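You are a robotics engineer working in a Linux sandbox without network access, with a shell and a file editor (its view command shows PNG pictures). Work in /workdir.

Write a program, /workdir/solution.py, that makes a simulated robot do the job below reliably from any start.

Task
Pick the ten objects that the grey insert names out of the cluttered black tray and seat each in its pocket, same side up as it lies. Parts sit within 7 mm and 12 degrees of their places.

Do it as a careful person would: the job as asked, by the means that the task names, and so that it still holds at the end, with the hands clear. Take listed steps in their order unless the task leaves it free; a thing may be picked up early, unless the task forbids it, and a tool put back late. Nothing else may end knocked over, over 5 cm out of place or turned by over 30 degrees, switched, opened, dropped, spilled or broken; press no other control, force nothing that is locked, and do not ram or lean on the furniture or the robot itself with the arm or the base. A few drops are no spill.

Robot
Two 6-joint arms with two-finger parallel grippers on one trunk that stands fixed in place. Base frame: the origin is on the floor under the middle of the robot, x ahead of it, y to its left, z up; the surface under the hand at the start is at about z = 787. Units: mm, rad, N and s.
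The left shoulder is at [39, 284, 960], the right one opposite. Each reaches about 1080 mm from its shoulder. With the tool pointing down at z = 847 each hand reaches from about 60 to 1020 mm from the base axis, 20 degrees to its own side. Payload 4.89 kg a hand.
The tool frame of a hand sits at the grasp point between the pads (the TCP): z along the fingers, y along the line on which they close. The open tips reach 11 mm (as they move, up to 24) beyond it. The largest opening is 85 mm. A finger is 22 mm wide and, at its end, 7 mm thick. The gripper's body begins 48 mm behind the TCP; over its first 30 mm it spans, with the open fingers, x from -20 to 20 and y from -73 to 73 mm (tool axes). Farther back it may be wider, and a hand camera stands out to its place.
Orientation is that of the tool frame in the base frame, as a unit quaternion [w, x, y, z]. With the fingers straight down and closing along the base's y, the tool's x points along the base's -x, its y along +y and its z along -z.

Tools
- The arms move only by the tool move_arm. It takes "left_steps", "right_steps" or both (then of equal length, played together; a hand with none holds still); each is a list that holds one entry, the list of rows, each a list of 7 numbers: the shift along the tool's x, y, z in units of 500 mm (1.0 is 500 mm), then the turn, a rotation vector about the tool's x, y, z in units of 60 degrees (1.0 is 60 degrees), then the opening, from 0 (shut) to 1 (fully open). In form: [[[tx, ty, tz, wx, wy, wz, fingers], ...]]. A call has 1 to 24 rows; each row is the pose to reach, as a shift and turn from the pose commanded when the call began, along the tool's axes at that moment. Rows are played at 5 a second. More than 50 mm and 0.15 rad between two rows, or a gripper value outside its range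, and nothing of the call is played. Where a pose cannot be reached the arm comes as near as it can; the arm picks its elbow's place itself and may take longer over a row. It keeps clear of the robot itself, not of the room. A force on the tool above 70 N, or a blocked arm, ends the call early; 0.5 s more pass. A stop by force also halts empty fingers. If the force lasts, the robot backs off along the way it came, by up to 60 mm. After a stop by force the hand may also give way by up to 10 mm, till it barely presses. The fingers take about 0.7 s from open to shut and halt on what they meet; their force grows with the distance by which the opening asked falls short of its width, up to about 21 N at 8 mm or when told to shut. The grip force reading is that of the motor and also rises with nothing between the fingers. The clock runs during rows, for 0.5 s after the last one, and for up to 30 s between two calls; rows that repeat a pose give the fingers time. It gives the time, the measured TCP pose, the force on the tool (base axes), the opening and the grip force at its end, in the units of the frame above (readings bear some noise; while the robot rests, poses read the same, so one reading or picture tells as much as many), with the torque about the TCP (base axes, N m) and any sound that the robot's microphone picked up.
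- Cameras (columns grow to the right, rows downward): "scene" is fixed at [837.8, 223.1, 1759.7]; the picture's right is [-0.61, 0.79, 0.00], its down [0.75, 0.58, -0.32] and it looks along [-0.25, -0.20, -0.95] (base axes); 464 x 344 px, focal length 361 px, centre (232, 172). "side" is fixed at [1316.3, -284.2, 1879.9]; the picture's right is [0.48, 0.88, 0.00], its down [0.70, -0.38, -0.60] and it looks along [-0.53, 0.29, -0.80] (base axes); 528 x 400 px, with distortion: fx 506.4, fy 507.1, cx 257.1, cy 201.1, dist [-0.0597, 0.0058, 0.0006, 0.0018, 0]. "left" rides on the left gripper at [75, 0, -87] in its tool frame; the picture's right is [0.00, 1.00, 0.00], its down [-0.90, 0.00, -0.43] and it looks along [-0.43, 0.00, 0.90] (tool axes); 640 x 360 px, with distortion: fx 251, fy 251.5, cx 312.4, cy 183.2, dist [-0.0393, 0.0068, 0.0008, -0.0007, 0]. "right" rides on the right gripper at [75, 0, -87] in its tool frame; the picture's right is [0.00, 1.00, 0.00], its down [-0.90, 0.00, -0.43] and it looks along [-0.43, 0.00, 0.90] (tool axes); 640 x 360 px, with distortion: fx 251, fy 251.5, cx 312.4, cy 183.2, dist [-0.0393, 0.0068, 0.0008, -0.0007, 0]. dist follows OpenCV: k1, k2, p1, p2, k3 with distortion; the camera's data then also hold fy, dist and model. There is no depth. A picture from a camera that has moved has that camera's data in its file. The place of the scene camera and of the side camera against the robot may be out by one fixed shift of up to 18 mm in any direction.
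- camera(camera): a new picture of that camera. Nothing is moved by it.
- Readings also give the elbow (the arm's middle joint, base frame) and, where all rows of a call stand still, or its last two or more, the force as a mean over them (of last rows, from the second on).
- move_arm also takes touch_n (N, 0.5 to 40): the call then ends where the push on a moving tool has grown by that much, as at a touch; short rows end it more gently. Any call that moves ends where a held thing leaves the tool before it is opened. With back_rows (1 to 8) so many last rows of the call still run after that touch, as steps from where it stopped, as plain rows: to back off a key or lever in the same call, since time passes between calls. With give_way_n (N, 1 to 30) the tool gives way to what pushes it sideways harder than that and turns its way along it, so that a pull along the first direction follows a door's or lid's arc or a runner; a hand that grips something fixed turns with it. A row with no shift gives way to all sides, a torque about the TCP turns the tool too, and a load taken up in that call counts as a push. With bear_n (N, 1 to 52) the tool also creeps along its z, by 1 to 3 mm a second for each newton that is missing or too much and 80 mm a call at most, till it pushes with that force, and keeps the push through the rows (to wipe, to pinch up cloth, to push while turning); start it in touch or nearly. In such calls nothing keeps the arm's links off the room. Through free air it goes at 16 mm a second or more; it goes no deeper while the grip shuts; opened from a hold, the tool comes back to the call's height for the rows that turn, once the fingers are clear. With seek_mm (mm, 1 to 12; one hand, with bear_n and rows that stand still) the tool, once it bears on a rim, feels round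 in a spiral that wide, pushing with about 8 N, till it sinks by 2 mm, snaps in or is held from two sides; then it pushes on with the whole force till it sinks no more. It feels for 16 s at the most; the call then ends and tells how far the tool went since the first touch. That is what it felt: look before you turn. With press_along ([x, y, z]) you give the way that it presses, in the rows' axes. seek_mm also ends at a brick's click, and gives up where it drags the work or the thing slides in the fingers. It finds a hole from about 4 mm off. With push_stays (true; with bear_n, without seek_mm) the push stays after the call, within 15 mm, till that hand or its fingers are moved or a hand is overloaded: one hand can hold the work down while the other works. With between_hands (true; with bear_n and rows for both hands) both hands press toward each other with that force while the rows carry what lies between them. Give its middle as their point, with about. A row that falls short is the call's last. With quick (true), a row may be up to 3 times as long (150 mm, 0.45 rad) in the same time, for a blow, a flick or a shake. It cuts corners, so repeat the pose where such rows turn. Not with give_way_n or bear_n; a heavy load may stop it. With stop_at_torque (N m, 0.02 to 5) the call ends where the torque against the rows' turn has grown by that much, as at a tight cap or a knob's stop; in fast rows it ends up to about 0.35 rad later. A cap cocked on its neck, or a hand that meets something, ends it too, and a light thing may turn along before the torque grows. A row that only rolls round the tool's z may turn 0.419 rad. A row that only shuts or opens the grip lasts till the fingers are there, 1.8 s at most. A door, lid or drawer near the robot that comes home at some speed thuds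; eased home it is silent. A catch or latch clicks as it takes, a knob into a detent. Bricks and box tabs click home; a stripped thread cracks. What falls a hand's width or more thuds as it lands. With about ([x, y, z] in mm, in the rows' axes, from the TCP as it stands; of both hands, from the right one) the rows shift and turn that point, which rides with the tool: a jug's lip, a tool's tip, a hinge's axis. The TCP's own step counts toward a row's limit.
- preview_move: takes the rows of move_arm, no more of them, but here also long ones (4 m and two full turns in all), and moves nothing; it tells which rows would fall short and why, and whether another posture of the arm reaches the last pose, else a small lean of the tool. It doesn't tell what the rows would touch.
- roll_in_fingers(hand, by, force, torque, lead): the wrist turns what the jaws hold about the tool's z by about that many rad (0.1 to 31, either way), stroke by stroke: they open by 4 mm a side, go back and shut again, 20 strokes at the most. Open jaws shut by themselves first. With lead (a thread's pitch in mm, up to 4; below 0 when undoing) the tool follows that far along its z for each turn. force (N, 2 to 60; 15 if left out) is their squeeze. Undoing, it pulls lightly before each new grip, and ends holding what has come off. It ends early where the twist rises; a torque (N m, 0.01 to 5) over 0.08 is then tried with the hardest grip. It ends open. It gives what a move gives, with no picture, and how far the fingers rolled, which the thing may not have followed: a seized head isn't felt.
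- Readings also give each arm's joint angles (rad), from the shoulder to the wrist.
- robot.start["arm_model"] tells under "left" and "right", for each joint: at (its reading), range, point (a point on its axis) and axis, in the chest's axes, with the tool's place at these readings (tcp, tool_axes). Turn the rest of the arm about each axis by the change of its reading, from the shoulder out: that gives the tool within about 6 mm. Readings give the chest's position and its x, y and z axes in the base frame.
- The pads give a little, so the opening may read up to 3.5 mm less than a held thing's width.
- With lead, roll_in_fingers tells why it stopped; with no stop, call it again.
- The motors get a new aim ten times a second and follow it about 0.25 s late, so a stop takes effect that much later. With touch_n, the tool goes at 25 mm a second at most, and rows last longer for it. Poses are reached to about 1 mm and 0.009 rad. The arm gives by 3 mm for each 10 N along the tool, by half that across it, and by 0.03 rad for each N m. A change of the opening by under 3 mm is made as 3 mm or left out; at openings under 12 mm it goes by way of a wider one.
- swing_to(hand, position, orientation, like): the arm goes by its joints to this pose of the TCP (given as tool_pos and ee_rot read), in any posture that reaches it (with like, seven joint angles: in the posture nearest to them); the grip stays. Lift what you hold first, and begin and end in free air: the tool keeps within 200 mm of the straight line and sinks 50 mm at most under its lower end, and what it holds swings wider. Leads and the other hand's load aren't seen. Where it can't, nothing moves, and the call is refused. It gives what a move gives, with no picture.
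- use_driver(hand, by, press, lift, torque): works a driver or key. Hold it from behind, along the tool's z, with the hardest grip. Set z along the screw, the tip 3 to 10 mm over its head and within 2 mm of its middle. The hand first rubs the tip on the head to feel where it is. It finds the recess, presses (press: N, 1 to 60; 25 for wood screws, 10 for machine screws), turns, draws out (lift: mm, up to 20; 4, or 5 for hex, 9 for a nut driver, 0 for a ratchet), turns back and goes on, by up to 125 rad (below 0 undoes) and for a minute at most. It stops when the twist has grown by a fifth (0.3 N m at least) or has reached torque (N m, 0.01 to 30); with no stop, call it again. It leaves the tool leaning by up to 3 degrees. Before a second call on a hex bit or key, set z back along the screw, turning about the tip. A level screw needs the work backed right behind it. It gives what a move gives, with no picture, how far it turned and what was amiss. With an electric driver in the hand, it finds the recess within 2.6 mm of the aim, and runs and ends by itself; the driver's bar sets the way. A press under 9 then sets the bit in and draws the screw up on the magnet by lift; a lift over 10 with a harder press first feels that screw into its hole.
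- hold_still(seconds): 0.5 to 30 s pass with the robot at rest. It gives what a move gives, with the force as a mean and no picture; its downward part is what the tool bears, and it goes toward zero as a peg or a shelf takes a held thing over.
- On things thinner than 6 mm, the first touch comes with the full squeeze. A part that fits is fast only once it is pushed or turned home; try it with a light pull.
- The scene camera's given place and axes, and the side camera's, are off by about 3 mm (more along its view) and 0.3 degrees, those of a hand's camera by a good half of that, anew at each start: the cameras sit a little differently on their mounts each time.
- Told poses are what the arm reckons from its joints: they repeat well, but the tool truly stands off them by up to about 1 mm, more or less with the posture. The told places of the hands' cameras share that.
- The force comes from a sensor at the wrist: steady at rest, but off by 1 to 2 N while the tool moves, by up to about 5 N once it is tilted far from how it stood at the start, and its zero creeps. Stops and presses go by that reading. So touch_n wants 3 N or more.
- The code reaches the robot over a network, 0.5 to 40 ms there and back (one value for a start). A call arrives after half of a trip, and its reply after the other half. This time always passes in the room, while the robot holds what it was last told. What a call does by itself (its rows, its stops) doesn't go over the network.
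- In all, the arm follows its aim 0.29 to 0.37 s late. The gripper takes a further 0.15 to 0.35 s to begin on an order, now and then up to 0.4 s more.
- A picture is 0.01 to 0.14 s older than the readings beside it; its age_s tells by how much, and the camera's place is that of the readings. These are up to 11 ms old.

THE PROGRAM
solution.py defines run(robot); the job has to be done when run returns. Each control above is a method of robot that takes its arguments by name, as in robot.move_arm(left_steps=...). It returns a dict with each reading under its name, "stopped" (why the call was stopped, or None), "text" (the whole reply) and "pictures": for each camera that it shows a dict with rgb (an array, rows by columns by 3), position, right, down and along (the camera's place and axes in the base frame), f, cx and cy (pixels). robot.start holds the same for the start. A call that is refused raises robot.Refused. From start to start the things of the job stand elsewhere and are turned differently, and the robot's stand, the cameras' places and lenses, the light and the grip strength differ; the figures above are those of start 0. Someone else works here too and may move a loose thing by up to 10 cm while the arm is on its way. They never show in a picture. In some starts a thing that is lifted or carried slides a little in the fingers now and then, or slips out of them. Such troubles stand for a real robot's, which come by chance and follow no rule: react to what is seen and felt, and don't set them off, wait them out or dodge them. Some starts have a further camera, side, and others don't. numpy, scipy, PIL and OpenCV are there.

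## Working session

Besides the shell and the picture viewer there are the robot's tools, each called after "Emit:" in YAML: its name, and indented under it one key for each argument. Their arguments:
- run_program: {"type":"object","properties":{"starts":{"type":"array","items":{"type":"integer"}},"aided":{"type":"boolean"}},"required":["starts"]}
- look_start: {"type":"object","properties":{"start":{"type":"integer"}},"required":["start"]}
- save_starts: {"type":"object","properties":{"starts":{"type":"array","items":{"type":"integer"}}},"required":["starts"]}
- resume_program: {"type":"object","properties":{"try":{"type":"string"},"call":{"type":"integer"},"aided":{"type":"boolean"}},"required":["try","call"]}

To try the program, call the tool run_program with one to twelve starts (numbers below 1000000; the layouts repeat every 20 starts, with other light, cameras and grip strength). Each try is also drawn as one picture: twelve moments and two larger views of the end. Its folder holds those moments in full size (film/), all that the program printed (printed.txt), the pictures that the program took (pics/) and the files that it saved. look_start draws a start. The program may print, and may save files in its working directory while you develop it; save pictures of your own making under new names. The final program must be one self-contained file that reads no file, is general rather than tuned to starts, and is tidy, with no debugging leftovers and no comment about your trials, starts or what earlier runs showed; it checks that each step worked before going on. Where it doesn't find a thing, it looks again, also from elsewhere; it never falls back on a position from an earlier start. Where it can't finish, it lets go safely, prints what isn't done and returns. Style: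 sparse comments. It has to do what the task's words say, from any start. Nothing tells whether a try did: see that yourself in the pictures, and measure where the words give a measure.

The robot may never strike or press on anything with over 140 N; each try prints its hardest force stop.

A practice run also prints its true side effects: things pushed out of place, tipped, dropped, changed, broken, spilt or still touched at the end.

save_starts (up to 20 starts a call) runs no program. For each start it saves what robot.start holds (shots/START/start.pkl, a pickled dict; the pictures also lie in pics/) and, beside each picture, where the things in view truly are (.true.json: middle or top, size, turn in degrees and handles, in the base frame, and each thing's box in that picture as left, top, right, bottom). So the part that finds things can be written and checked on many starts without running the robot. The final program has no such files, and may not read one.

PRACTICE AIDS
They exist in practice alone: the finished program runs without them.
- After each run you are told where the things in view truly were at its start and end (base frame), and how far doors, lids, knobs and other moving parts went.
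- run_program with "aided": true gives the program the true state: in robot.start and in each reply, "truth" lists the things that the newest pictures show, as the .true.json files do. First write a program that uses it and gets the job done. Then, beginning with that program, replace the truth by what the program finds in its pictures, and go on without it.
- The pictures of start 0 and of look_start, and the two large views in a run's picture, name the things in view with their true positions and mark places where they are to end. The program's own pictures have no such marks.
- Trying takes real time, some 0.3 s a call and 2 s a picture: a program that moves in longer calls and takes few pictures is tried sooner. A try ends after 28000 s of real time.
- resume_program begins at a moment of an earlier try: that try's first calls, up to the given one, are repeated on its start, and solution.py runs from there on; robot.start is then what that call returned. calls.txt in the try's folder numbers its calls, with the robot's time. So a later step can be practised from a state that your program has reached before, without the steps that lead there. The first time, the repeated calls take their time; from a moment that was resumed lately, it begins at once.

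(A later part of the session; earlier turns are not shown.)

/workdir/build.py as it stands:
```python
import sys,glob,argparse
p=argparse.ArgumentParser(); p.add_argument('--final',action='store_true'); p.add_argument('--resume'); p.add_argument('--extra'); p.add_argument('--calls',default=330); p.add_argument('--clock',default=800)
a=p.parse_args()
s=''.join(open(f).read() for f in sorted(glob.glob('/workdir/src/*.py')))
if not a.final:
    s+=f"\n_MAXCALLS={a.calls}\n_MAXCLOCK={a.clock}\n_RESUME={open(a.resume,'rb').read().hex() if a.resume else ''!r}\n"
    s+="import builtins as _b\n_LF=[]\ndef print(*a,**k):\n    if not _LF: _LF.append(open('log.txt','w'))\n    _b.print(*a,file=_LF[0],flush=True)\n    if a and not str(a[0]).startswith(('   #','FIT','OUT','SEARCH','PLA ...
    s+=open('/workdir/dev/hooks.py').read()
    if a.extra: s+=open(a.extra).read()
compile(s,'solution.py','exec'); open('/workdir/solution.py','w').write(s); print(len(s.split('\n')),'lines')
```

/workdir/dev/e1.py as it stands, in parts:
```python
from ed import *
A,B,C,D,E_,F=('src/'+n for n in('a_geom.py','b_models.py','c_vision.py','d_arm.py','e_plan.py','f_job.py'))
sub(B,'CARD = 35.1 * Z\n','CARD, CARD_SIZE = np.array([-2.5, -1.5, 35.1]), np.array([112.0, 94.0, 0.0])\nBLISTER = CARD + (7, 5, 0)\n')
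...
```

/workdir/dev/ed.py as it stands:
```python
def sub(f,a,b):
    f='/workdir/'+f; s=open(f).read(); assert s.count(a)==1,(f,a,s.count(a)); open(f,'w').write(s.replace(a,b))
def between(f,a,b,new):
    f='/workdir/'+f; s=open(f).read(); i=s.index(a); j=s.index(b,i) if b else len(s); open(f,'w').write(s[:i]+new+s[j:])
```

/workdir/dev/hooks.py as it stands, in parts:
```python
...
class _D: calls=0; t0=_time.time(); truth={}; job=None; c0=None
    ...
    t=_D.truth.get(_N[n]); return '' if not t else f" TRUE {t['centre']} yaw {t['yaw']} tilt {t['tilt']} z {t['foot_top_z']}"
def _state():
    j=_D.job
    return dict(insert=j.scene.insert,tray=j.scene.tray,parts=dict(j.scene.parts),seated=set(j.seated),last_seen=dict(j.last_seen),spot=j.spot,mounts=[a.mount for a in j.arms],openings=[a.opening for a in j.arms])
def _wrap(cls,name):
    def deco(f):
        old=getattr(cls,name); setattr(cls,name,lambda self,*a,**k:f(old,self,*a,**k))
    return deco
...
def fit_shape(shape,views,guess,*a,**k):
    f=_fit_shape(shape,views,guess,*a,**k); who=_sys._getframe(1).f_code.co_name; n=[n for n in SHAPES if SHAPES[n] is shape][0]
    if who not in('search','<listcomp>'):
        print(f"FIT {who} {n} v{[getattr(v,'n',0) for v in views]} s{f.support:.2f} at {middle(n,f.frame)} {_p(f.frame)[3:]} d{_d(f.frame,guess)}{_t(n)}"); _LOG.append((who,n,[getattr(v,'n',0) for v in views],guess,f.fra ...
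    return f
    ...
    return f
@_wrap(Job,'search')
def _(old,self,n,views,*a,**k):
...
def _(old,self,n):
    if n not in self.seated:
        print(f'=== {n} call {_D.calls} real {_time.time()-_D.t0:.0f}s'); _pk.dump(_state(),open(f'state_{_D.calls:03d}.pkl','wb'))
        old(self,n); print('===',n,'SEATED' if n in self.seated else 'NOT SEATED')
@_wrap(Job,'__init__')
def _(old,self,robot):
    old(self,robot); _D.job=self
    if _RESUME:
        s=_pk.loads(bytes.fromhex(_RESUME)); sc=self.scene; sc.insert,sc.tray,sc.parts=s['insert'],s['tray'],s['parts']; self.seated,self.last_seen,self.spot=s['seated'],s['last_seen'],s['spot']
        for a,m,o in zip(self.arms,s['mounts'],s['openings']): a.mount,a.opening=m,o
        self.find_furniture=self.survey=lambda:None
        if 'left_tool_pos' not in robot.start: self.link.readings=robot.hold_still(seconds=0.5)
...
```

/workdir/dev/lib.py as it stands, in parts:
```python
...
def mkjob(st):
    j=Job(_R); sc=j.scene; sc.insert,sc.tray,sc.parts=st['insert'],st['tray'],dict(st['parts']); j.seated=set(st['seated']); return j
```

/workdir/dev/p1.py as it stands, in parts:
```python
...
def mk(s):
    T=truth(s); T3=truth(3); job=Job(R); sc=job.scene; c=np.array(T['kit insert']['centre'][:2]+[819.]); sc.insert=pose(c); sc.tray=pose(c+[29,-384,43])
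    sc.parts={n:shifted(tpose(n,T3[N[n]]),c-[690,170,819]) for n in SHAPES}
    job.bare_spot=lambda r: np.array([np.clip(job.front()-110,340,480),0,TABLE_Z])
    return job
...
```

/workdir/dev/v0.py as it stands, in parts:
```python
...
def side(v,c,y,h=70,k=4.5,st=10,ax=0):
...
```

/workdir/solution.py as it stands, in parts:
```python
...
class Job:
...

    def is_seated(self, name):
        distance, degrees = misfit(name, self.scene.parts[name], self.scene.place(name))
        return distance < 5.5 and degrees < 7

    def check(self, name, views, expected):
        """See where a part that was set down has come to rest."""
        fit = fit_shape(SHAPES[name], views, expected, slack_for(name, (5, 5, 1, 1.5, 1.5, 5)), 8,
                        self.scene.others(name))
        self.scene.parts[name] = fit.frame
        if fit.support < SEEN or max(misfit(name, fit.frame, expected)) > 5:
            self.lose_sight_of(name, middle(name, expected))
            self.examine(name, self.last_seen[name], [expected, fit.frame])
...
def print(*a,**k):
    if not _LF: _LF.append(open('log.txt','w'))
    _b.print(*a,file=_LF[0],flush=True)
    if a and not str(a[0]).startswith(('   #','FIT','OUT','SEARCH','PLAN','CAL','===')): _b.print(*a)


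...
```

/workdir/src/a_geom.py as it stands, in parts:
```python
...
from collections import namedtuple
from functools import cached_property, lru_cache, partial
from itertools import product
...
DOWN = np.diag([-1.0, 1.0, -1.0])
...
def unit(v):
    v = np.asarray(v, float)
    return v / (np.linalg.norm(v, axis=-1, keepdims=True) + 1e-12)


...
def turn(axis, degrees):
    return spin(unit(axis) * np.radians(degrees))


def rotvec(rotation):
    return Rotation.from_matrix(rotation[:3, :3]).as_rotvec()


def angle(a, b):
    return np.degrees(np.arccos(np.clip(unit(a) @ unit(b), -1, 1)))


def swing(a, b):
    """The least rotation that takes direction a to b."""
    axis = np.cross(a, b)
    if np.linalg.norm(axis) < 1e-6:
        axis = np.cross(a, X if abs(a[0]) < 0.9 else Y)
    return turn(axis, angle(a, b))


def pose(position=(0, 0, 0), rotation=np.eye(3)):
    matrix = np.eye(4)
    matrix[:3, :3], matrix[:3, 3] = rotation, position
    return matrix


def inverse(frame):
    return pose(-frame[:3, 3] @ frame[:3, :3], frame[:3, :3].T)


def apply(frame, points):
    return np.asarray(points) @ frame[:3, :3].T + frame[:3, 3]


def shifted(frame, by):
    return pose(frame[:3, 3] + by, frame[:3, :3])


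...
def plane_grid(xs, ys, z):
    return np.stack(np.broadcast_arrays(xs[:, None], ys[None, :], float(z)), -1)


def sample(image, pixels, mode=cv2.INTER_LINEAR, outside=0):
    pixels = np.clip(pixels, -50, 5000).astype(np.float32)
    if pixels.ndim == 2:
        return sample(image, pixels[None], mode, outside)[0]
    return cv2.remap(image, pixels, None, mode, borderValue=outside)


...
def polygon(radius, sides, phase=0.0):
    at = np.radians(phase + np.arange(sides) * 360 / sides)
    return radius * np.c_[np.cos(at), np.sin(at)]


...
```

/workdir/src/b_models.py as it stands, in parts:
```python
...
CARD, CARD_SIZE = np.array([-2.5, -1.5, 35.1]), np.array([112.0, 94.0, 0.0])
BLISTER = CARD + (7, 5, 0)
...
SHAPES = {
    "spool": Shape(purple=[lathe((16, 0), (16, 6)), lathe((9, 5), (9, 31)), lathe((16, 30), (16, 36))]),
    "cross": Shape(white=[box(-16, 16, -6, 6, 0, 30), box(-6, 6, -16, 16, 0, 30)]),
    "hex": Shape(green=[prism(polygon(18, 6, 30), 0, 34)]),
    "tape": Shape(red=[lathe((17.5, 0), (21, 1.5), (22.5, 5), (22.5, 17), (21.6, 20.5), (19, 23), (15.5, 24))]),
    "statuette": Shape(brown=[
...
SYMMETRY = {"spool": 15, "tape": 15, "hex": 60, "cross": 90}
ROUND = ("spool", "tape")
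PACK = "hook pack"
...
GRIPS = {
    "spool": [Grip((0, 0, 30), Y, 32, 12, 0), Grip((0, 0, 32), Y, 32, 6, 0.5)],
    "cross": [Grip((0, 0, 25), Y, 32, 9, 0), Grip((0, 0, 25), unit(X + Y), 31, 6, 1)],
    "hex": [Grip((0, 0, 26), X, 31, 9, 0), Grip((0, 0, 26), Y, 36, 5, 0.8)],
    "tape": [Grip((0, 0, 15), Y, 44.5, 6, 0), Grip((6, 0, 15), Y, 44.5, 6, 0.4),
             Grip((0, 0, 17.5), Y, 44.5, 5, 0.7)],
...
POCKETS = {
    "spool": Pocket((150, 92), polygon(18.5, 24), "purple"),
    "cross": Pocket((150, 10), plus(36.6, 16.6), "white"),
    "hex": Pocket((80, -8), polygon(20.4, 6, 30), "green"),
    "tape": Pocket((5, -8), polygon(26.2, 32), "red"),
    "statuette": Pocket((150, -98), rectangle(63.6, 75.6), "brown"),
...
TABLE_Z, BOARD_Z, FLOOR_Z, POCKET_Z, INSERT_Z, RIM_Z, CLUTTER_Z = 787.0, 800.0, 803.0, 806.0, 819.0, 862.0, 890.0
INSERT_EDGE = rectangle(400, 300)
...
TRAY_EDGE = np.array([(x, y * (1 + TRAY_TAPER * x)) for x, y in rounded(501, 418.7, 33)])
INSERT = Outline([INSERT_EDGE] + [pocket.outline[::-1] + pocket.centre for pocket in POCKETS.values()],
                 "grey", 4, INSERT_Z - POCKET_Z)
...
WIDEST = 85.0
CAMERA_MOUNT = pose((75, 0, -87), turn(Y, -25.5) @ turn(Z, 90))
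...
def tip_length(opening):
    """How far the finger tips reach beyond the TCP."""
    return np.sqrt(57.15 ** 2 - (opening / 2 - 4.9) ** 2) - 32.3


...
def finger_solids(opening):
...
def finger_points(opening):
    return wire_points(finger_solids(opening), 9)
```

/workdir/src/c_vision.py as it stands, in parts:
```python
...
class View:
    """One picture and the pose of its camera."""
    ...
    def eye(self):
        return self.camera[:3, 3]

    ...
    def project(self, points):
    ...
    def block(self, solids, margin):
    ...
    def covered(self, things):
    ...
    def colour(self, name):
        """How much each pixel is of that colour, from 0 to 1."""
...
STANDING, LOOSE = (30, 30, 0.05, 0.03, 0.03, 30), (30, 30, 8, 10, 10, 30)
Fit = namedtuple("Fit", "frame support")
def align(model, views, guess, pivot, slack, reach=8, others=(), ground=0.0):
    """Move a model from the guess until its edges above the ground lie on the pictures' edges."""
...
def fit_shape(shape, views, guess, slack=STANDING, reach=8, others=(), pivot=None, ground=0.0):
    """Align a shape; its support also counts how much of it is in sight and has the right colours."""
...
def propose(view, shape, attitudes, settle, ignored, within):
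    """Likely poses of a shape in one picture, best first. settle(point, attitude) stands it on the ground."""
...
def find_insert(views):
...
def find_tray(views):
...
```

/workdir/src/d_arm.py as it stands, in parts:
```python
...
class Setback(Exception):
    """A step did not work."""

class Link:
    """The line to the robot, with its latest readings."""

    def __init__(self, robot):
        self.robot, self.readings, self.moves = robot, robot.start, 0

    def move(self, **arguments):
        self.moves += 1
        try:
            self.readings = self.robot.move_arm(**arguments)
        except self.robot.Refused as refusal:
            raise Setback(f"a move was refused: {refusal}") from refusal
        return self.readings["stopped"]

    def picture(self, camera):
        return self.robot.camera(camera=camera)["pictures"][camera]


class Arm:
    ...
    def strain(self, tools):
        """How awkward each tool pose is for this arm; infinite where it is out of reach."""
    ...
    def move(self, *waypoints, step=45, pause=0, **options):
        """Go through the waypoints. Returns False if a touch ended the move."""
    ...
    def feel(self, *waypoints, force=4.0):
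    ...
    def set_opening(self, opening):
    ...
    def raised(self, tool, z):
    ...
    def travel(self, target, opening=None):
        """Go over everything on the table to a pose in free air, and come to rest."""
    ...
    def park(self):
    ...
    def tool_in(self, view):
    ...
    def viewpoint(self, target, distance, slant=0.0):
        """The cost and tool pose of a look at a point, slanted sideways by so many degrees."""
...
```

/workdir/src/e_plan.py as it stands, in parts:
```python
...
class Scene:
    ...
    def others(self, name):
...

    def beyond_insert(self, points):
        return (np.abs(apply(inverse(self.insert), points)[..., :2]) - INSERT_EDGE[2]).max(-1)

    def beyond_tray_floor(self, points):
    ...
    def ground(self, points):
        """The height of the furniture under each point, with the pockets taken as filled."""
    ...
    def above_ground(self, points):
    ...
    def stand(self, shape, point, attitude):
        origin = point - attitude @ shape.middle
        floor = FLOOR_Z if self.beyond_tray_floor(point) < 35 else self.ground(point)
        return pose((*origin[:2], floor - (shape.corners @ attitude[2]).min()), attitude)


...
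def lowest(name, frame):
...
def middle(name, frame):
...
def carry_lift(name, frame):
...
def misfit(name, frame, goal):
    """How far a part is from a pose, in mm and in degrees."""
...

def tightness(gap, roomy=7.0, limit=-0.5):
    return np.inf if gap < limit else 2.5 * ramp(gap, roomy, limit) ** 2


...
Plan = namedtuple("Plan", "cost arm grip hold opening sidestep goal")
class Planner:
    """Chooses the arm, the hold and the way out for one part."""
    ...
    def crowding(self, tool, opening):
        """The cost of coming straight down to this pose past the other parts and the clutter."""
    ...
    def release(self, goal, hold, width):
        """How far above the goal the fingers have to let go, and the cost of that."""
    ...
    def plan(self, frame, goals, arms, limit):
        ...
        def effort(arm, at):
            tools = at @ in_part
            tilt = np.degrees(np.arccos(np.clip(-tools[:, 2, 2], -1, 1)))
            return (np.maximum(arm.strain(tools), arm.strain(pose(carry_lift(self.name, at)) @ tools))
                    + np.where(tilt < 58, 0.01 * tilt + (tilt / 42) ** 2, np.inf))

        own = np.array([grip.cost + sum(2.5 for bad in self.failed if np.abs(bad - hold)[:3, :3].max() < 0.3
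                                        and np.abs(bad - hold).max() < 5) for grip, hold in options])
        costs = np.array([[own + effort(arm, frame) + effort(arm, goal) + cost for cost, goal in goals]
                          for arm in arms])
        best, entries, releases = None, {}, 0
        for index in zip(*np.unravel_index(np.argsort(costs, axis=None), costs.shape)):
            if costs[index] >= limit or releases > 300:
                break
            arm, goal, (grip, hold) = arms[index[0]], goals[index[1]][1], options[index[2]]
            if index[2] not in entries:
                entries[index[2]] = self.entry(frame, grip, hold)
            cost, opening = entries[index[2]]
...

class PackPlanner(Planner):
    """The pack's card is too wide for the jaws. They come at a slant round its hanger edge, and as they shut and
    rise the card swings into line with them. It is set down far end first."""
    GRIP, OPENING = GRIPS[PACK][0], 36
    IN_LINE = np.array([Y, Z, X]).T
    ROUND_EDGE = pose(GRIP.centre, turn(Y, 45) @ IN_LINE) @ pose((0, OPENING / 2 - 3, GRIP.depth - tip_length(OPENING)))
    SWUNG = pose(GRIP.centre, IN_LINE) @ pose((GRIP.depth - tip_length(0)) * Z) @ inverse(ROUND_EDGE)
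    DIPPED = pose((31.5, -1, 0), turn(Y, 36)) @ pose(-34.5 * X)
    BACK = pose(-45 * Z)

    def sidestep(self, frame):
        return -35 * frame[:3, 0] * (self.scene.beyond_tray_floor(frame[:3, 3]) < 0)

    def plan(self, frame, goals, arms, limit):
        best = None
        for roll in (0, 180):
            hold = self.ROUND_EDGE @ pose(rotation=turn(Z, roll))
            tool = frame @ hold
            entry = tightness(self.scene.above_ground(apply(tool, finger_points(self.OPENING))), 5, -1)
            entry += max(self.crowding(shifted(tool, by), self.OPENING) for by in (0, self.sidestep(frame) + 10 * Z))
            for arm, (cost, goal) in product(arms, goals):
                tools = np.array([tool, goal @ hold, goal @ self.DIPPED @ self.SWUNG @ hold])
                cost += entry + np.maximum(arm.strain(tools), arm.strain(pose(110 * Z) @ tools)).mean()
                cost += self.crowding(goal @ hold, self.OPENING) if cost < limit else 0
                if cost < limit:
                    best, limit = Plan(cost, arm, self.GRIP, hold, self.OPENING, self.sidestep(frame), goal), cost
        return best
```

```bash
cd /workdir/dev; cat > e2.py <<'E'
from ed import *
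A,B,C,D,E_,F=('src/'+n for n in('a_geom.py','b_models.py','c_vision.py','d_arm.py','e_plan.py','f_job.py'))
sub(E_,'''    def beyond_insert(self, points):''','''    def is_seated(self, name):
        distance, degrees = misfit(name, self.parts[name], self.place(name)) if name in self.parts else (np.inf, 0)
        return distance < {PACK: 3.2, "stamp": 4.5}.get(name, 5.5) and degrees < 8

    def on_insert(self, frame):
        return self.beyond_insert(frame[:3, 3]) < 0

    def in_tray(self, point):
        return self.beyond_tray_floor(point) < 35

    def beyond_insert(self, points):''')
sub(E_,'floor = FLOOR_Z if self.beyond_tray_floor(point) < 35 else self.ground(point)','floor = FLOOR_Z if self.in_tray(point) else self.ground(point)')
sub(E_,'''def tightness(''','''def turning_cost(frame, goal):
    return 0.6 * np.linalg.norm(rotvec(goal @ inverse(frame)))


def tightness(''')
sub(E_,'''        costs = np.array([[own + effort(arm, frame) + effort(arm, goal) + cost for cost, goal in goals]
                          for arm in arms])''','''        costs = np.array([own + effort(arm, frame)
                          + [cost + turning_cost(frame, goal) + effort(arm, goal) for cost, goal in goals]
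                          for arm in arms])''')
between(E_,'class PackPlanner',None,'''class PackPlanner(Planner):
    """The pack's card is too wide for the jaws. They come at a slant round its hanger edge, and as they shut and
    rise the card swings into line with them. It is set down far end first, and then nudged to the middle."""
    GRIP, OPENING = GRIPS[PACK][0], 36
    IN_LINE = np.array([Y, Z, X]).T
    DIPPED = pose((BLISTER[0] + 20, -1, 0), turn(Y, 36)) @ pose(-(BLISTER[0] + 27.5) * X)
    BACK = pose(-45 * Z)

    @classmethod
    def round_edge(cls, roll, slant=45):
        return (pose(cls.GRIP.centre, turn(Y, slant) @ cls.IN_LINE)
                @ pose((0, cls.OPENING / 2 - 3, cls.GRIP.depth - tip_length(cls.OPENING)), turn(Z, roll)))

    @classmethod
    def swung(cls, roll):
        return pose(cls.GRIP.centre, cls.IN_LINE) @ pose((cls.GRIP.depth - tip_length(0)) * Z, turn(Z, roll))

    def sidestep(self, frame):
        return -35 * frame[:3, 0] * self.scene.in_tray(frame[:3, 3])

    def plan(self, frame, goals, arms, limit):
        best, sidestep = None, self.sidestep(frame)
        for roll, slant in product((0, 180), (45, 30, 15, 0)):
            hold = self.round_edge(roll, slant)
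            tool = frame @ hold
            entry = tightness(self.scene.above_ground(apply(tool, finger_points(self.OPENING))), 5, -1)
            entry += max(self.crowding(shifted(tool, by), self.OPENING) for by in (0, sidestep + 10 * Z))
            entry += tightness(60 - angle(tool[:3, 2], -Z), 12, 0) + 0.01 * slant
            for arm, (cost, goal) in product(arms, goals):
                tools = np.array([tool, goal @ self.round_edge(roll), goal @ self.DIPPED @ self.swung(roll)])
                cost += entry + np.maximum(arm.strain(tools), arm.strain(pose(110 * Z) @ tools)).mean()
                cost += turning_cost(frame, goal) + (self.crowding(tools[1], self.OPENING) if cost < limit else 0)
                if cost < limit:
                    best, limit = Plan(cost, arm, self.GRIP, hold, self.OPENING, sidestep, goal), cost
        return best

    def nudge(self, frame, arms):
        """The arm and the two tool poses of a push with shut fingers on the card's edge, if it is near its place."""
        place = self.scene.place(PACK)
        lying = inverse(place) @ frame
        off = (apply(lying, BLISTER * (1, 1, 0)) - BLISTER)[:2]
        if np.abs(off).max() > 24 or abs(rotvec(lying)[2]) > np.radians(7) or angle(lying[:3, 2], Z) > 25:
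            return None
        axis = np.where(off > 4, 20 + off, np.abs(off)).argmax()
        way, along = -np.sign(off[axis]) * np.eye(3)[axis], np.eye(3)[1 - axis]
        best, limit = None, 12
        for arm, heading, aside in product(arms, range(0, 360, 90), (0, -10, 10)):
            rotation = turn(Z, heading) @ DOWN
            narrow = abs(rotation[:, 0] @ way)
            edge = CARD - way * CARD_SIZE / 2 + along * (BLISTER - CARD + aside)
            stand_off = tip_length(0) * Z - (6 + 5 * narrow) * way - 6 * Z
            end = place @ pose(edge + along * (*off, 0) + stand_off, rotation)
            start = shifted(end, place[:3, :3] @ way * (min((apply(lying, edge) - edge) @ way, 0) - 9))
            cost = (arm.strain(np.array([start, shifted(start, 80 * Z)])).max() + self.crowding(start, 0)
                    + 0.3 * narrow + 0.05 * abs(aside))
            if cost < limit:
                best, limit = (arm, start, end), cost
        return best
''')
sub(D,'''class Link:''','''class Stuck(Setback):
    """Trying again is of no use until something else has changed."""


class Link:''')
E
python e2.py; cat > ../src/f_job.py <<'E'


# ---------------------------------------------------------------- finding things

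# Far pockets first; in the tray, each part frees the ones after it.
ORDER = ("spool", "cross", "statuette", "hex", "step block", "stamp", "figure", "tape", PACK, "connector")
PLAINEST_FIRST = ("figure", PACK, "hex", "spool", "step block", "statuette", "connector", "tape", "cross", "stamp")
GLIMPSED, SEEN, SURE = 0.42, 0.53, 0.7
SETTLED = (5, 5, 1, 1.5, 1.5, 5)


def is_upright(frame):
    return angle(frame[:3, 2], Z) < 20


def standing(name):
    return [turn(Z, heading) for heading in range(0, SYMMETRY.get(name, 360), 15 if name in ROUND else 10)]


@lru_cache(maxsize=None)
def ways_to_lie(name):
    """For each side that the part can rest on, its attitudes."""
    ups, ways = [Z, -Z], [standing(name)]
    for up in SHAPES[name].rests:
        alike = [turn(Z, heading) @ up for heading in range(0, 360, SYMMETRY.get(name, 360))]
        if (np.array(alike) @ np.array(ups).T).max() < np.cos(np.radians(18)):
            ups.append(up)
            ways.append([turn(Z, heading) @ swing(up, Z) for heading in range(0, 360, 15)])
    return ways


def facing_its_barcode(views, frame):
    """The card's outline fits either way round; the barcode tells which is right."""
    barcode = plane_grid(np.arange(-18, -2, 2), np.arange(10, 37, 3), 0).reshape(-1, 3) + CARD
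    turned = frame @ pose(CARD, turn(Z, 180)) @ pose(-CARD)
    return min((frame, turned), key=lambda at: sum(
        sample(np.maximum(view.colour("blue"), view.blocked), view.project(apply(at, barcode)), outside=1).sum()
        for view in views))


class Observer:
    """Keeps the scene up to date with the cameras."""

    def __init__(self, link, arms):
        self.link, self.arms, self.scene = link, arms, Scene()
        self.last_seen = {}
        self.first_survey = None

    def use(self, arm):
        for other in self.arms:
            if other is not arm:
                other.park()
        return arm

    def look(self, target, distance, slant=0.0, arms=None):
        options = [(*arm.viewpoint(np.array(target), distance, slant), arm) for arm in arms or self.arms]
        cost, tool, arm = min(options, key=lambda option: option[0] + option[2].parked)
        if cost == np.inf:
            raise Stuck("no hand can look there")
        self.use(arm).travel(tool, WIDEST)
        return arm.picture()

    def sweep(self):
        """Pictures from high over the whole table."""
        for x, y in ((800, -300), (480, -300), (480, 0), (800, 0), (800, 300), (480, 300)):
            yield self.look((x, y, FLOOR_Z), 420)

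    def find_furniture(self):
        views = []
        for camera, picture in self.link.readings["pictures"].items():
            views.append(View(picture))
            if camera in ("left", "right"):
                tool = views[-1].camera @ inverse(CAMERA_MOUNT)
                views[-1].block([apply(tool, solid) for solid in finger_solids(WIDEST)], 10)
        for again in (False, True):
            views = list(self.sweep()) if again else views
            insert, tray = find_insert(views), find_tray(views)
            if insert.support > 0.25:
                view = self.look(insert.frame[:3, 3], 380)
                insert = align(INSERT, [view], insert.frame, insert.frame, STANDING, 24)
            if insert.support > 0.6:
                self.scene.insert, self.scene.tray = insert.frame, tray.frame
                return
        raise Stuck("the insert was not found")

    def front(self):
        """The x up to which the table is free of the tray and the insert."""
        return min(apply(frame, np.insert(edge, 2, 0, axis=1))[:, 0].min()
                   for frame, edge in ((self.scene.insert, INSERT_EDGE), (self.scene.tray, TRAY_EDGE))) - 30

    def calibrate(self, arm):
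        for back, aside in ((130, 150), (170, 300), (90, 50)):
            position = (max(self.front() - back, 290), aside * arm.sign, 940)
            self.use(arm).travel(pose(position, turn(Y, 25) @ DOWN), WIDEST)
            if arm.calibrate():
                return

    def survey(self):
        """Find the tray and the parts in it."""
        scene, views = self.scene, []
        for arm in reversed(self.arms):
            if self.first_survey is None:
                self.calibrate(arm)
            for along in (-110, 40):
                target = np.r_[scene.tray[:2, 3], INSERT_Z] + (along, 90 * arm.sign, 0)
                views.append(self.look(target, 330, arms=[arm]))
        before, tray = scene.parts, find_tray(views)
        scene.parts = {name: frame for name, frame in before.items() if not scene.in_tray(frame[:3, 3])}
        change = tray.frame @ inverse(scene.tray) if tray.support > GLIMPSED else pose()
        scene.tray = change @ scene.tray
        for name in PLAINEST_FIRST:
            if name not in scene.parts:
                guesses = [change @ before[name]] if name in before else []
                fit = self.search(name, views, standing(name), scene.in_tray, STANDING, guesses)
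                if fit.support > GLIMPSED:
                    scene.parts[name] = fit.frame
        self.first_survey = self.first_survey or (views, scene.tray, scene.others(None))

    def fit(self, name, views, guess, slack):
        if name in ROUND and is_upright(guess):
            slack = (*slack[:5], 0.01)
        sunk = self.scene.on_insert(guess)
        fit = fit_shape(SHAPES[name], views, guess, slack, 8, self.scene.others(name), ground=sunk * (INSERT_Z - 1))
        if name == "tape" and misfit(name, fit.frame, self.scene.place(name))[0] < 25:
            # Its empty pocket is a red disc too.
            fit = fit._replace(support=fit.support ** 2)
        return fit

    def apart_from_clutter(self, name, fit):
        """Discount a fit to something else that has lain in the tray all along."""
        if self.first_survey is None or fit.support < GLIMPSED or not self.scene.in_tray(fit.frame[:3, 3]):
            return fit
        views, tray, parts = self.first_survey
        then = tray @ inverse(self.scene.tray) @ fit.frame
        decoy = fit_shape(SHAPES[name], views, then, (1, 1, 0.5, 0.5, 0.5, 0.5), 4, parts)
        return fit._replace(support=fit.support - max(decoy.support - 0.15, 0))

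    def search(self, name, views, attitudes, within, slack, guesses=()):
        """The best fit of a part to the views, from the guesses and from wherever its colour shows."""
        scene, shape = self.scene, SHAPES[name]

        def candidates():
            yield guesses
            for view in views:
                ignored = view.covered(scene.others(name))
                if slack is STANDING:
                    for pocket in POCKETS.values():
                        rim = np.insert(pocket.outline + pocket.centre, 2, 0, axis=1)
                        cv2.fillPoly(ignored, [view.project(apply(scene.insert, rim)).round().astype(np.int32)], 1)
                distinct = []
                for _, frame in propose(view, shape, attitudes, partial(scene.stand, shape), ignored, within)[:150]:
                    if len(distinct) < 6 and all(max(misfit(name, frame, known)) > 20 for known in distinct):
                        distinct.append(frame)
                yield distinct

        best = Fit(None, 0.0)
        for frames in candidates():
            fits = [self.apart_from_clutter(name, self.fit(name, views, frame, slack)) for frame in frames]
            best = max([best] + fits, key=lambda fit: fit.support)
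            if best.support > SURE:
                break
        if name == PACK and best.support > 0:
            best = best._replace(frame=facing_its_barcode(views, best.frame))
        return best

    def identify(self, name, views, within, guesses=()):
        """The best fit of a part that may lie on any side."""
        best = Fit(None, 0.0)
        for attitudes in ways_to_lie(name):
            fit = self.search(name, views, attitudes, within, LOOSE, guesses)
            best, guesses = fit if fit.support > best.support + 0.04 else best, ()
            if best.support > SURE + 0.05:
                break
        return best

    def examine(self, name, point, guesses=()):
        """Look for a part near a point from two sides. Notes its pose if it is there."""
        views = [self.look(point, 260, slant) for slant in (-16, 16)]
        fit = self.identify(name, views, lambda at: np.linalg.norm(at - point) < 170, guesses)
        if fit.support > SEEN:
            self.scene.parts[name] = fit.frame
        return fit.support > SEEN

    def locate(self, name):
        if name in self.last_seen and self.examine(name, self.last_seen[name]):
            return
        self.survey()
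        if name in self.scene.parts:
            return
        for view in self.sweep():
            fit = self.identify(name, [view], lambda point: True)
            if fit.support > GLIMPSED and self.examine(name, middle(name, fit.frame), [fit.frame]):
                return
        raise Stuck("it was not found")

    def lose_sight_of(self, name, point):
        self.scene.parts.pop(name, None)
        self.last_seen[name] = np.r_[point[:2], INSERT_Z]

    def check(self, name, views, expected, slack=SETTLED):
        """See where a part lies. Returns whether that is where it was expected."""
        fit = self.fit(name, views, expected, slack)
        self.scene.parts[name] = fit.frame
        if fit.support > SEEN and max(misfit(name, fit.frame, expected)) < (12 if name == PACK else 5):
            return True
        self.lose_sight_of(name, middle(name, expected))
        self.examine(name, self.last_seen[name], [expected, fit.frame])
        return False

    def in_hand(self, name, arm, view, held):
        """The held part's pose in the tool frame, as the hand's camera shows it."""
        pads = arm.tool_in(view) @ pose((0, 0, tip_length(arm.width) - 8))
        best = Fit(arm.tool_in(view) @ held, 0.3)
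        for slid, pitch in ((0, 0), (7, 0), (3, 15), (3, -15), (3, 30), (3, -30)):
            guess = pads @ pose(slid * Z, turn(Y, pitch)) @ inverse(pads) @ arm.tool_in(view) @ held
            fit = fit_shape(SHAPES[name], [view], guess, (3, 0.4, 3, 1.2, 3, 1.2), 14, pivot=pads)
            best = max(best, fit, key=lambda option: option.support)
            if best.support > SURE:
                break
        return inverse(arm.tool_in(view)) @ best.frame

    def refit_insert(self, views, in_the_way=()):
        """Bring the insert's pose up to date. Returns how it has moved."""
        scene = self.scene
        fit = align(INSERT, views, scene.insert, scene.insert, STANDING, 8, [*scene.others(None), *in_the_way])
        if fit.support < 0.55:
            rough = find_insert([*views, View(self.link.picture("scene"))]).frame
            fit = max(fit, align(INSERT, views, rough, rough, STANDING, 24, in_the_way), key=lambda one: one.support)
            if fit.support < GLIMPSED:
                raise Setback("the insert is out of sight")
        change = fit.frame @ inverse(scene.insert)
        scene.parts = {name: change @ frame if scene.on_insert(frame) else frame for name, frame in scene.parts.items()}
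        scene.insert = fit.frame
        return change

    def bare_spot(self, near, radius=85):
        """A place on the table where nothing lies."""
        view = self.look(near, 330)
        _, saturation, value = view.hsv
        disc = np.insert(np.vstack([polygon(r, 60) for r in np.arange(0, radius, 6)]), 2, 0, axis=1)
        for offset in sorted(plane_grid(np.arange(-40, 41, 20), np.arange(-200, 201, 25), 0).reshape(-1, 3),
                             key=np.linalg.norm):
            pixels = view.project(near + offset + disc)
            shades = sample(value, pixels)
            if (sample(saturation, pixels).max() < 0.25 and 0.45 * np.median(shades) < shades.min()
                    and shades.max() < 1.8 * np.median(shades)):
                return near + offset
        return None

    def review(self):
        """Look the insert over and see where each part on it lies."""
        scene = self.scene
        views = [self.look(apply(scene.insert, (x, y, 0)), 290) for x, y in ((90, 50), (90, -60), (-90, 0))]
        self.refit_insert(views)
        for name in ORDER:
            if scene.is_seated(name):
                self.check(name, views, scene.parts[name])


# ---------------------------------------------------------------- the job

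class Job:
    MOST_MOVES = 700

    def __init__(self, robot):
        self.link = Link(robot)
        self.arms = [Arm(self.link, "left"), Arm(self.link, "right")]
        self.eyes = Observer(self.link, self.arms)
        self.scene = self.eyes.scene
        self.failed_holds = {name: [] for name in ORDER}

    def plan(self, name):
        """A plan that takes the part to its pocket, or first to the table if that is much easier."""
        scene, frame = self.scene, self.scene.parts[name]
        planner = (PackPlanner if name == PACK else Planner)(scene, name, self.failed_holds[name])
        places = [(0, place) for place in scene.places(name)]
        direct = planner.plan(frame, places, self.arms, 14)

        def by_way_of(spot):
            goals = list(places)
            lying = min((way[0] for way in ways_to_lie(name)), key=lambda attitude: tilt_from(name, frame, attitude))
            for attitude in [np.eye(3)] + [lying] * (name != PACK and not is_upright(lying)):
                period = SYMMETRY.get(name, 360) if is_upright(attitude) else 360
                stops = [scene.stand(SHAPES[name], spot, turn(Z, heading) @ attitude) for heading in range(0, period, 30)]
                onward = [planner.plan(stop, goals, self.arms, 14) for stop in stops]
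                goals += [(plan.cost + 1, stop @ pose(rotation=turn(Z, heading))) for plan, stop in zip(onward, stops)
                          if plan for heading in range(0, 360, SYMMETRY.get(name, 360))]
            return planner.plan(frame, goals[len(places):], self.arms, direct.cost if direct else 22)

        best, spot = direct, np.array([np.clip(self.eyes.front() - 110, 340, 480), 0, TABLE_Z])
        if (direct is None or direct.cost > 3.5) and planner.sidestep(frame) is not None and by_way_of(spot):
            spot = self.eyes.bare_spot(spot)
            best = (spot is not None and by_way_of(spot)) or direct
        if best is None:
            raise Stuck("there is no room to take it")
        return best

    def approach(self, name, plan):
        """Bring the hand over the part, and make sure that it is still there."""
        arm, frame = self.eyes.use(plan.arm), self.scene.parts[name]
        arm.travel(arm.raised(shifted(frame @ plan.hold, 70 * Z), arm.TRAVEL_Z), plan.opening)
        view = arm.picture()
        fit = self.eyes.fit(name, [view], frame, STANDING)
        if fit.support > GLIMPSED and max(misfit(name, fit.frame, frame)) < 5:
            self.scene.parts[name] = fit.frame
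            return
        self.eyes.lose_sight_of(name, middle(name, frame))
        found = self.eyes.examine(name, self.eyes.last_seen[name], [frame, fit.frame])
        if found and self.scene.in_tray(frame[:3, 3]) and misfit(name, self.scene.parts[name], frame)[0] > 12:
            self.eyes.survey()
        raise Setback("it is not where it seemed to be")

    def grasp(self, name, plan):
        """Close the fingers on the part. Returns its pose in the tool frame."""
        arm, frame = plan.arm, self.scene.parts[name]
        tool = frame @ plan.hold
        self.eyes.lose_sight_of(name, middle(name, frame))
        arm.feel(arm.raised(tool, arm.tool[2, 3] - 10), tool, force=5)
        if arm.tool[2, 3] - tool[2, 3] < 0.5 * plan.grip.depth + 1:
            arm.set_opening(0)
            if abs(arm.width - plan.grip.width) < 2.5 + 0.1 * plan.grip.width:
                held = inverse(arm.tool) @ frame
                held[1, 3] = inverse(plan.hold)[1, 3]
                return pose(held[:3, 3], plan.hold[:3, :3].T)
            arm.set_opening(plan.opening)
        self.failed_holds[name].append(plan.hold)
        raise Setback("the fingers did not get round it")

    def lower(self, name, arm, held, goal):
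        """Lower the held part until it rests at the goal, feeling round for a pocket's opening."""
        short = Planner(self.scene, name).release(goal, inverse(held), arm.width)[0]
        tool = goal @ inverse(held)
        rim = self.scene.ground(middle(name, goal)) - lowest(name, goal)
        arm.move(shifted(tool, (rim + 14) * Z), step=25)
        for nudge in [np.zeros(3)] + [side * 2.2 * axis for axis in (X, Y) for side in (1, -1)]:
            above = shifted(tool, nudge + (rim + 4) * Z)
            arm.feel(above, shifted(tool, nudge + (short - 1.5) * Z))
            if arm.tool[2, 3] - tool[2, 3] < max(rim - 8, short + 1.5, 5):
                return True
            arm.move(above)
            if arm.width < 3:
                break
        return False

    def deliver(self, name, plan, held):
        arm, goal = plan.arm, plan.goal
        for _ in range(3):
            arm.travel(shifted(goal @ inverse(held), carry_lift(name, goal)))
            if arm.width < 3:
                raise Setback("it slipped out of the fingers")
            view, aimed = arm.picture(), goal
            held = self.eyes.in_hand(name, arm, view, held)
            if self.scene.on_insert(goal):
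                goal = self.eyes.refit_insert([view], [(SHAPES[name], arm.tool_in(view) @ held)]) @ goal
            if misfit(name, goal, aimed)[0] < 8 and self.lower(name, arm, held, goal):
                return goal
        raise Setback("it does not go in")

    def let_go(self, arm):
        arm.set_opening(arm.width + 10)
        arm.move(shifted(arm.tool, 25 * Z), arm.raised(shifted(arm.tool, 80 * Z), arm.TRAVEL_Z), step=25, pause=2)

    def put_back(self, name, arm, above, tool):
        """Return whatever the hand still holds to where it was taken."""
        arm.set_opening(0)
        if arm.width > (0.4 if name == PACK else 3):
            with suppress(Setback):
                arm.travel(above)
            with suppress(Setback):
                arm.feel(shifted(arm.tool, (tool[2, 3] - arm.tool[2, 3] - 4) * Z))
            self.let_go(arm)
        self.eyes.lose_sight_of(name, arm.tool[:3, 3])

    def transfer(self, name):
        plan = self.plan(name)
        self.approach(name, plan)
        arm, frame = plan.arm, self.scene.parts[name]
        held = self.grasp(name, plan)
        freed = shifted(arm.tool, plan.sidestep + 2 * Z)
        lifted = shifted(freed, carry_lift(name, frame))
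        try:
            if plan.sidestep.any():
                arm.move(shifted(arm.tool, 2 * Z), freed, step=6)
            arm.move(lifted, step=18)
            goal = self.deliver(name, plan, held)
        except Setback:
            self.put_back(name, arm, lifted, freed)
            raise
        self.let_go(arm)
        self.failed_holds[name].clear()
        self.eyes.check(name, [arm.picture()], goal)

    def pinch(self, plan):
        arm, frame = plan.arm, self.scene.parts[PACK]
        tool = frame @ plan.hold
        self.eyes.lose_sight_of(PACK, frame[:3, 3])
        arm.feel(tool @ PackPlanner.BACK, tool, force=5)
        if np.linalg.norm(arm.tool[:3, 3] - tool[:3, 3]) > 8:
            arm.move(arm.tool @ PackPlanner.BACK, step=10)
            raise Setback("the fingers did not get round the card")
        arm.set_opening(0)

    def deliver_pack(self, arm, held, goal):
        arm.travel(shifted(goal @ PackPlanner.DIPPED @ inverse(held), 100 * Z))
        if self.scene.on_insert(goal):
            view = arm.picture()
            goal = self.eyes.refit_insert([view], [(SHAPES[PACK], arm.tool_in(view) @ held)]) @ goal
        dipped = goal @ PackPlanner.DIPPED @ inverse(held)
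        arm.move(shifted(dipped, 90 * Z), shifted(dipped, 30 * Z), step=25)
        arm.feel(shifted(dipped, 2 * Z), force=3)
        return goal

    def transfer_pack(self):
        plan = self.plan(PACK)
        self.approach(PACK, plan)
        self.pinch(plan)
        arm, roll = plan.arm, 0 if plan.hold[1, 0] > 0 else 180
        drawn = shifted(arm.tool, 10 * Z + plan.sidestep)
        lifted = shifted(drawn, 130 * Z)
        try:
            arm.move(drawn, step=6)
            arm.move(lifted, step=18)
            if not 0.4 < arm.width < 4:
                raise Setback("the card is not in the fingers")
            goal = self.deliver_pack(arm, inverse(PackPlanner.swung(roll)), plan.goal)
        except Setback:
            self.put_back(PACK, arm, lifted, drawn)
            raise
        self.eyes.lose_sight_of(PACK, goal[:3, 3])
        arm.set_opening(plan.opening)
        arm.feel(goal @ pose(-6 * X) @ PackPlanner.round_edge(roll))
        arm.move(arm.tool @ PackPlanner.BACK, step=10)
        self.eyes.check(PACK, [self.eyes.look(middle(PACK, goal), 230, arms=[arm])], goal @ pose(-6 * X))

    def nudge_pack(self, arm, start, end):
        self.eyes.use(arm).travel(arm.raised(start, arm.TRAVEL_Z), 0)
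        if arm.feel(start):
            arm.move(end, step=2, pause=1, touch_n=3.5)
            arm.move(shifted(arm.tool, 4 * unit(start[:3, 3] - end[:3, 3])), step=2)
        place = self.scene.place(PACK)
        views = [self.eyes.look(middle(PACK, place), 230, arms=[arm])]
        self.eyes.refit_insert(views)
        self.eyes.check(PACK, views, self.scene.place(PACK))

    def seat(self, name):
        scene = self.scene
        for _ in range(7):
            if scene.is_seated(name) or self.link.moves > self.MOST_MOVES:
                return
            try:
                if name not in scene.parts:
                    self.eyes.locate(name)
                elif name != PACK:
                    self.transfer(name)
                else:
                    nudge = PackPlanner(scene, PACK).nudge(scene.parts[PACK], self.arms)
                    self.nudge_pack(*nudge) if nudge else self.transfer_pack()
            except Setback as setback:
                print(f"{name}: {setback}")
                if isinstance(setback, Stuck):
                    return

    def work(self):
        self.eyes.find_furniture()
        self.eyes.survey()
        for _ in range(3):
            for name in ORDER:
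                self.seat(name)
            self.eyes.review()
            if all(self.scene.is_seated(name) for name in ORDER):
                return
            for name in ORDER:
                if name in self.scene.parts and not self.scene.is_seated(name):
                    self.eyes.lose_sight_of(name, middle(name, self.scene.parts[name]))


def run(robot):
    job = Job(robot)
    try:
        job.work()
    except Setback as setback:
        print(f"Stopped: {setback}")
    for arm in job.arms:
        with suppress(Setback):
            arm.park()
    missing = [name for name in ORDER if not job.scene.is_seated(name)]
    print("Not seated: " + ", ".join(missing) if missing else "All ten parts are seated.")
E
cat > e3.py <<'E'
from ed import *
A,B,C,D,E_,F=('src/'+n for n in('a_geom.py','b_models.py','c_vision.py','d_arm.py','e_plan.py','f_job.py'))
sub(A,'from functools','from contextlib import suppress\nfrom functools')
sub(E_,'''def turning_cost(''','''def tilt_from(name, frame, attitude):
    """By how many degrees a part has to tip to have the same side up as in that attitude."""
    return min(angle(frame[2, :3], turn(Z, heading) @ attitude[2]) for heading in range(0, 360, SYMMETRY.get(name, 360)))


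def turning_cost(''')
H='dev/hooks.py'
between(H,'def _state','def _wrap','''def _state():
    j=_D.job
    return dict(insert=j.scene.insert,tray=j.scene.tray,parts=dict(j.scene.parts),last_seen=dict(j.eyes.last_seen),mounts=[a.mount for a in j.arms],openings=[a.opening for a in j.arms])
''')
sub(H,"who=_sys._getframe(1).f_code.co_name;","who=_sys._getframe(1).f_code.co_name; who=_sys._getframe(2).f_code.co_name if who=='fit' else who;")
sub(H,"('search','<listcomp>')","('search','<listcomp>','apart_from_clutter')")
sub(H,"@_wrap(Job,'search')","@_wrap(Observer,'search')")
sub(H,"if n not in self.seated:","if not self.scene.is_seated(n):")
sub(H,"if n in self.seated else","if self.scene.is_seated(n) else")
sub(H,"self.seated,self.last_seen,self.spot=s['seated'],s['last_seen'],s['spot']","self.eyes.last_seen=s['last_seen']")
sub(H,"self.find_furniture=self.survey=lambda:None","self.eyes.find_furniture=lambda:None; self.eyes.survey=lambda:delattr(self.eyes,'survey')")
sub('dev/lib.py',"; j.seated=set(st['seated'])","")
sub('dev/p1.py',"sc.tray=pose(c+[29,-384,43])","sc.tray=pose(c+[29.5,-380.7,43],turn(Z,-.5))")
sub('dev/p1.py',"job.bare_spot=lambda r: np.array([np.clip(job.front()-110,340,480),0,TABLE_Z])","job.eyes.bare_spot=lambda near: near")
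E
python e3.py; timeout 500 python p1.py 3 9 4 5 2 12
```

```text
-- 3 [690. 170.]
spool       0.0 left  grip0 tilt 0>0 yaw -15>-15 op 47 side [0. 0.] gnd 20.1 1.6s 
cross       0.1 left  grip0 tilt 0>0 yaw -0>-0 op 47 side [0. 0.] gnd 18.1 0.0s 
statuette   0.3 left  grip0 tilt 8>8 yaw 0>0 op 67 side [0. 0.] gnd 5.8 0.1s 
hex         0.4 left  grip0 tilt 0>0 yaw -60>-30 op 46 side [0. 0.] gnd 19.0 0.1s 
step block  0.1 right grip0 tilt 0>0 yaw -4>0 op 48 side [0. 0.] gnd 49.1 0.0s 
stamp       1.8 right grip1 tilt 0>0 yaw -1>0 op 68 side [0. 0.] gnd 1.8 0.1s 
figure      0.3 right grip0 tilt 0>0 yaw -3>0 op 77 side [0. 0.] gnd 18.6 0.1s 
tape        1.1 left  grip1 tilt 8>8 yaw -30>-30 op 60 side [-17.   7.] gnd 10.6 0.5s 
hook pack   0.9 right grip0 tilt 45>45 yaw 61>90 op 36 side [-31.  17.] gnd 12.5 0.0s 
connector   5.3 right grip2 tilt 8>8 yaw 0>0 op 34 side [0. 0.] gnd -1.5 0.4s 
-- 9 [790. 270.]
spool       0.3 left  grip0 tilt 8>8 yaw -15>-15 op 47 side [0. 0.] gnd 18.6 0.1s 
cross       0.4 left  grip0 tilt 8>8 yaw -0>-0 op 47 side [0. 0.] gnd 16.6 0.0s 
statuette   0.7 left  grip0 tilt 16>16 yaw 0>0 op 67 side [0. 0.] gnd 5.3 0.0s 
hex         0.4 left  grip0 tilt 0>0 yaw -0>-30 op 46 side [0. 0.] gnd 10.0 0.0s 
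step block  0.4 left  grip0 tilt 8>8 yaw -4>0 op 48 side [0. 0.] gnd 47.6 0.0s 
stamp       3.1 left  grip1 tilt 16>16 yaw -1>0 op 68 side [0. 0.] gnd 0.7 0.0s 
figure      0.3 left  grip0 tilt 0>0 yaw -3>0 op 77 side [0. 0.] gnd 18.6 0.0s 
tape        1.0 left  grip1 tilt 8>8 yaw -30>-30 op 60 side [-17.   7.] gnd 10.6 0.2s 
hook pack   1.1 left  grip0 tilt 45>45 yaw 61>90 op 36 side [-31.  17.] gnd 12.5 0.0s 
connector   5.3 right grip2 tilt 0>0 yaw 0>0 op 34 side [0. 0.] gnd -1.0 0.4s STAGE up [0. 0. 1.]
connector   0.4 left  grip0 tilt 0>0 yaw 0>0 op 42 side [0. 0.] gnd 10.4 0.0s 
-- 4 [840. 170.]
spool       1.1 left  grip0 tilt 16>16 yaw -15>-15 op 47 side [0. 0.] gnd 17.4 0.1s 
cross       1.3 left  grip0 tilt 24>24 yaw -0>-0 op 47 side [0. 0.] gnd 12.8 0.0s 
statuette   3.8 left  grip0 tilt 32>32 yaw 0>0 op 67 side [0. 0.] gnd 4.2 0.3s 
hex         0.9 left  grip0 tilt 8>8 yaw -0>-30 op 46 side [0. 0.] gnd 9.2 0.0s 
step block  1.0 right grip0 tilt 16>16 yaw -4>0 op 48 side [0. 0.] gnd 46.4 0.0s 
stamp       3.2 right grip1 tilt 0>0 yaw -1>0 op 68 side [0. 0.] gnd 1.8 0.3s STAGE up [0. 0. 1.]
stamp       0.4 left  grip0 tilt 8>8 yaw 0>0 op 75 side [0. 0.] gnd 20.0 0.0s 
figure      0.3 right grip0 tilt 0>0 yaw -3>0 op 77 side [0. 0.] gnd 18.6 0.0s 
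tape        1.9 right grip1 tilt 0>0 yaw -30>-30 op 60 side [-17.   7.] gnd 12.2 3.2s STAGE up [0. 0. 1.]
tape        0.1 left  grip0 tilt 0>0 yaw -15>-15 op 60 side [0. 0.] gnd 12.2 0.1s 
hook pack   1.2 left  grip0 tilt 45>45 yaw -119>-90 op 36 side [-31.  17.] gnd 12.5 0.0s 
connector   5.3 right grip2 tilt 0>0 yaw 0>0 op 34 side [0. 0.] gnd -1.0 0.5s STAGE up [0. 0. 1.]
connector   0.4 left  grip0 tilt 0>0 yaw 0>0 op 42 side [0. 0.] gnd 10.4 0.0s 
-- 5 [897. 367.]
spool       1.9 left  grip0 tilt 24>24 yaw -0>-0 op 47 side [0. 0.] gnd 16.4 0.1s 
cross       1.8 left  grip0 tilt 32>32 yaw -0>-0 op 47 side [0. 0.] gnd 6.3 0.0s 
statuette   3.5 left  grip0 tilt 32>32 yaw 0>0 op 67 side [0. 0.] gnd 4.2 0.2s 
hex         1.0 left  grip0 tilt 16>16 yaw -0>-30 op 46 side [0. 0.] gnd 7.9 0.0s 
step block  0.7 left  grip0 tilt 8>8 yaw -4>0 op 48 side [0. 0.] gnd 47.6 0.0s 
stamp       3.2 left  grip1 tilt 16>16 yaw -1>0 op 68 side [0. 0.] gnd 0.7 0.0s 
figure      0.3 left  grip0 tilt 0>0 yaw -3>0 op 77 side [0. 0.] gnd 18.6 0.0s 
tape        1.8 left  grip1 tilt 16>16 yaw -30>-30 op 60 side [-17.   7.] gnd 9.2 0.3s 
hook pack   1.1 left  grip0 tilt 45>45 yaw 61>90 op 36 side [-31.  17.] gnd 12.5 0.0s 
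connector   6.7 right grip2 tilt 16>16 yaw 0>0 op 34 side [0. 0.] gnd -2.0 0.3s STAGE up [0. 0. 1.]
connector   0.4 left  grip0 tilt 0>0 yaw 0>0 op 42 side [0. 0.] gnd 10.4 0.0s 
-- 2 [890. 270.]
spool       1.8 left  grip0 tilt 24>24 yaw -0>-0 op 47 side [0. 0.] gnd 16.4 0.1s 
cross       1.9 left  grip0 tilt 32>32 yaw -0>-0 op 47 side [0. 0.] gnd 6.3 0.0s 
statuette   5.7 left  grip2 tilt 42>42 yaw 0>0 op 46 side [0. 0.] gnd 17.8 0.3s 
hex         1.1 left  grip0 tilt 16>16 yaw -0>-30 op 46 side [0. 0.] gnd 7.9 0.0s 
step block  1.5 left  grip0 tilt 24>24 yaw -4>0 op 48 side [0. 0.] gnd 45.4 0.0s 
stamp       3.5 right grip1 tilt 0>0 yaw -1>0 op 68 side [0. 0.] gnd 1.8 0.3s STAGE up [0. 0. 1.]
stamp       0.7 left  grip0 tilt 16>16 yaw 0>0 op 75 side [0. 0.] gnd 18.7 0.0s 
figure      1.0 left  grip0 tilt 8>8 yaw -3>0 op 77 side [0. 0.] gnd 17.1 0.0s 
tape        1.9 right grip1 tilt 0>0 yaw -30>-30 op 60 side [-17.   7.] gnd 12.2 2.0s STAGE up [0. 0. 1.]
tape        0.1 left  grip0 tilt 0>0 yaw -15>-15 op 60 side [0. 0.] gnd 12.2 0.1s 
hook pack   1.1 left  grip0 tilt 45>45 yaw 61>90 op 36 side [-31.  17.] gnd 12.5 0.0s 
connector   6.0 right grip2 tilt 8>8 yaw 0>0 op 34 side [0. 0.] gnd -1.5 0.4s STAGE up [0. 0. 1.]
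connector   0.4 left  grip0 tilt 0>0 yaw 0>0 op 42 side [0. 0.] gnd 10.4 0.0s 
-- 12 [740. 320.]
spool       0.0 left  grip0 tilt 0>0 yaw -15>-15 op 47 side [0. 0.] gnd 20.1 0.1s 
cross       0.0 left  grip0 tilt 0>0 yaw -0>-0 op 47 side [0. 0.] gnd 18.1 0.0s 
statuette   0.2 left  grip0 tilt 8>8 yaw 0>0 op 67 side [0. 0.] gnd 5.8 0.0s 
hex         0.4 left  grip0 tilt 0>0 yaw -0>30 op 46 side [0. 0.] gnd 10.0 0.0s 
step block  0.1 left  grip0 tilt 0>0 yaw -4>0 op 48 side [0. 0.] gnd 49.1 0.0s 
stamp       1.8 left  grip1 tilt 0>0 yaw -1>0 op 68 side [0. 0.] gnd 1.8 0.0s 
figure      0.3 left  grip0 tilt 0>0 yaw -3>0 op 77 side [0. 0.] gnd 18.6 0.0s 
tape        0.8 left  grip1 tilt 0>0 yaw -30>-30 op 60 side [-17.   7.] gnd 12.2 0.3s 
hook pack   1.1 left  grip0 tilt 45>45 yaw 61>90 op 36 side [-31.  17.] gnd 12.5 0.0s 
connector   5.3 right grip2 tilt 0>0 yaw 0>0 op 34 side [0. 0.] gnd -1.0 0.4s STAGE up [0. 0. 1.]
connector   0.4 left  grip0 tilt 0>0 yaw 0>0 op 42 side [0. 0.] gnd 10.4 0.0s 
```

```bash
cd /workdir; python build.py --calls 420 --clock 1100
```

```text
1761 lines
```

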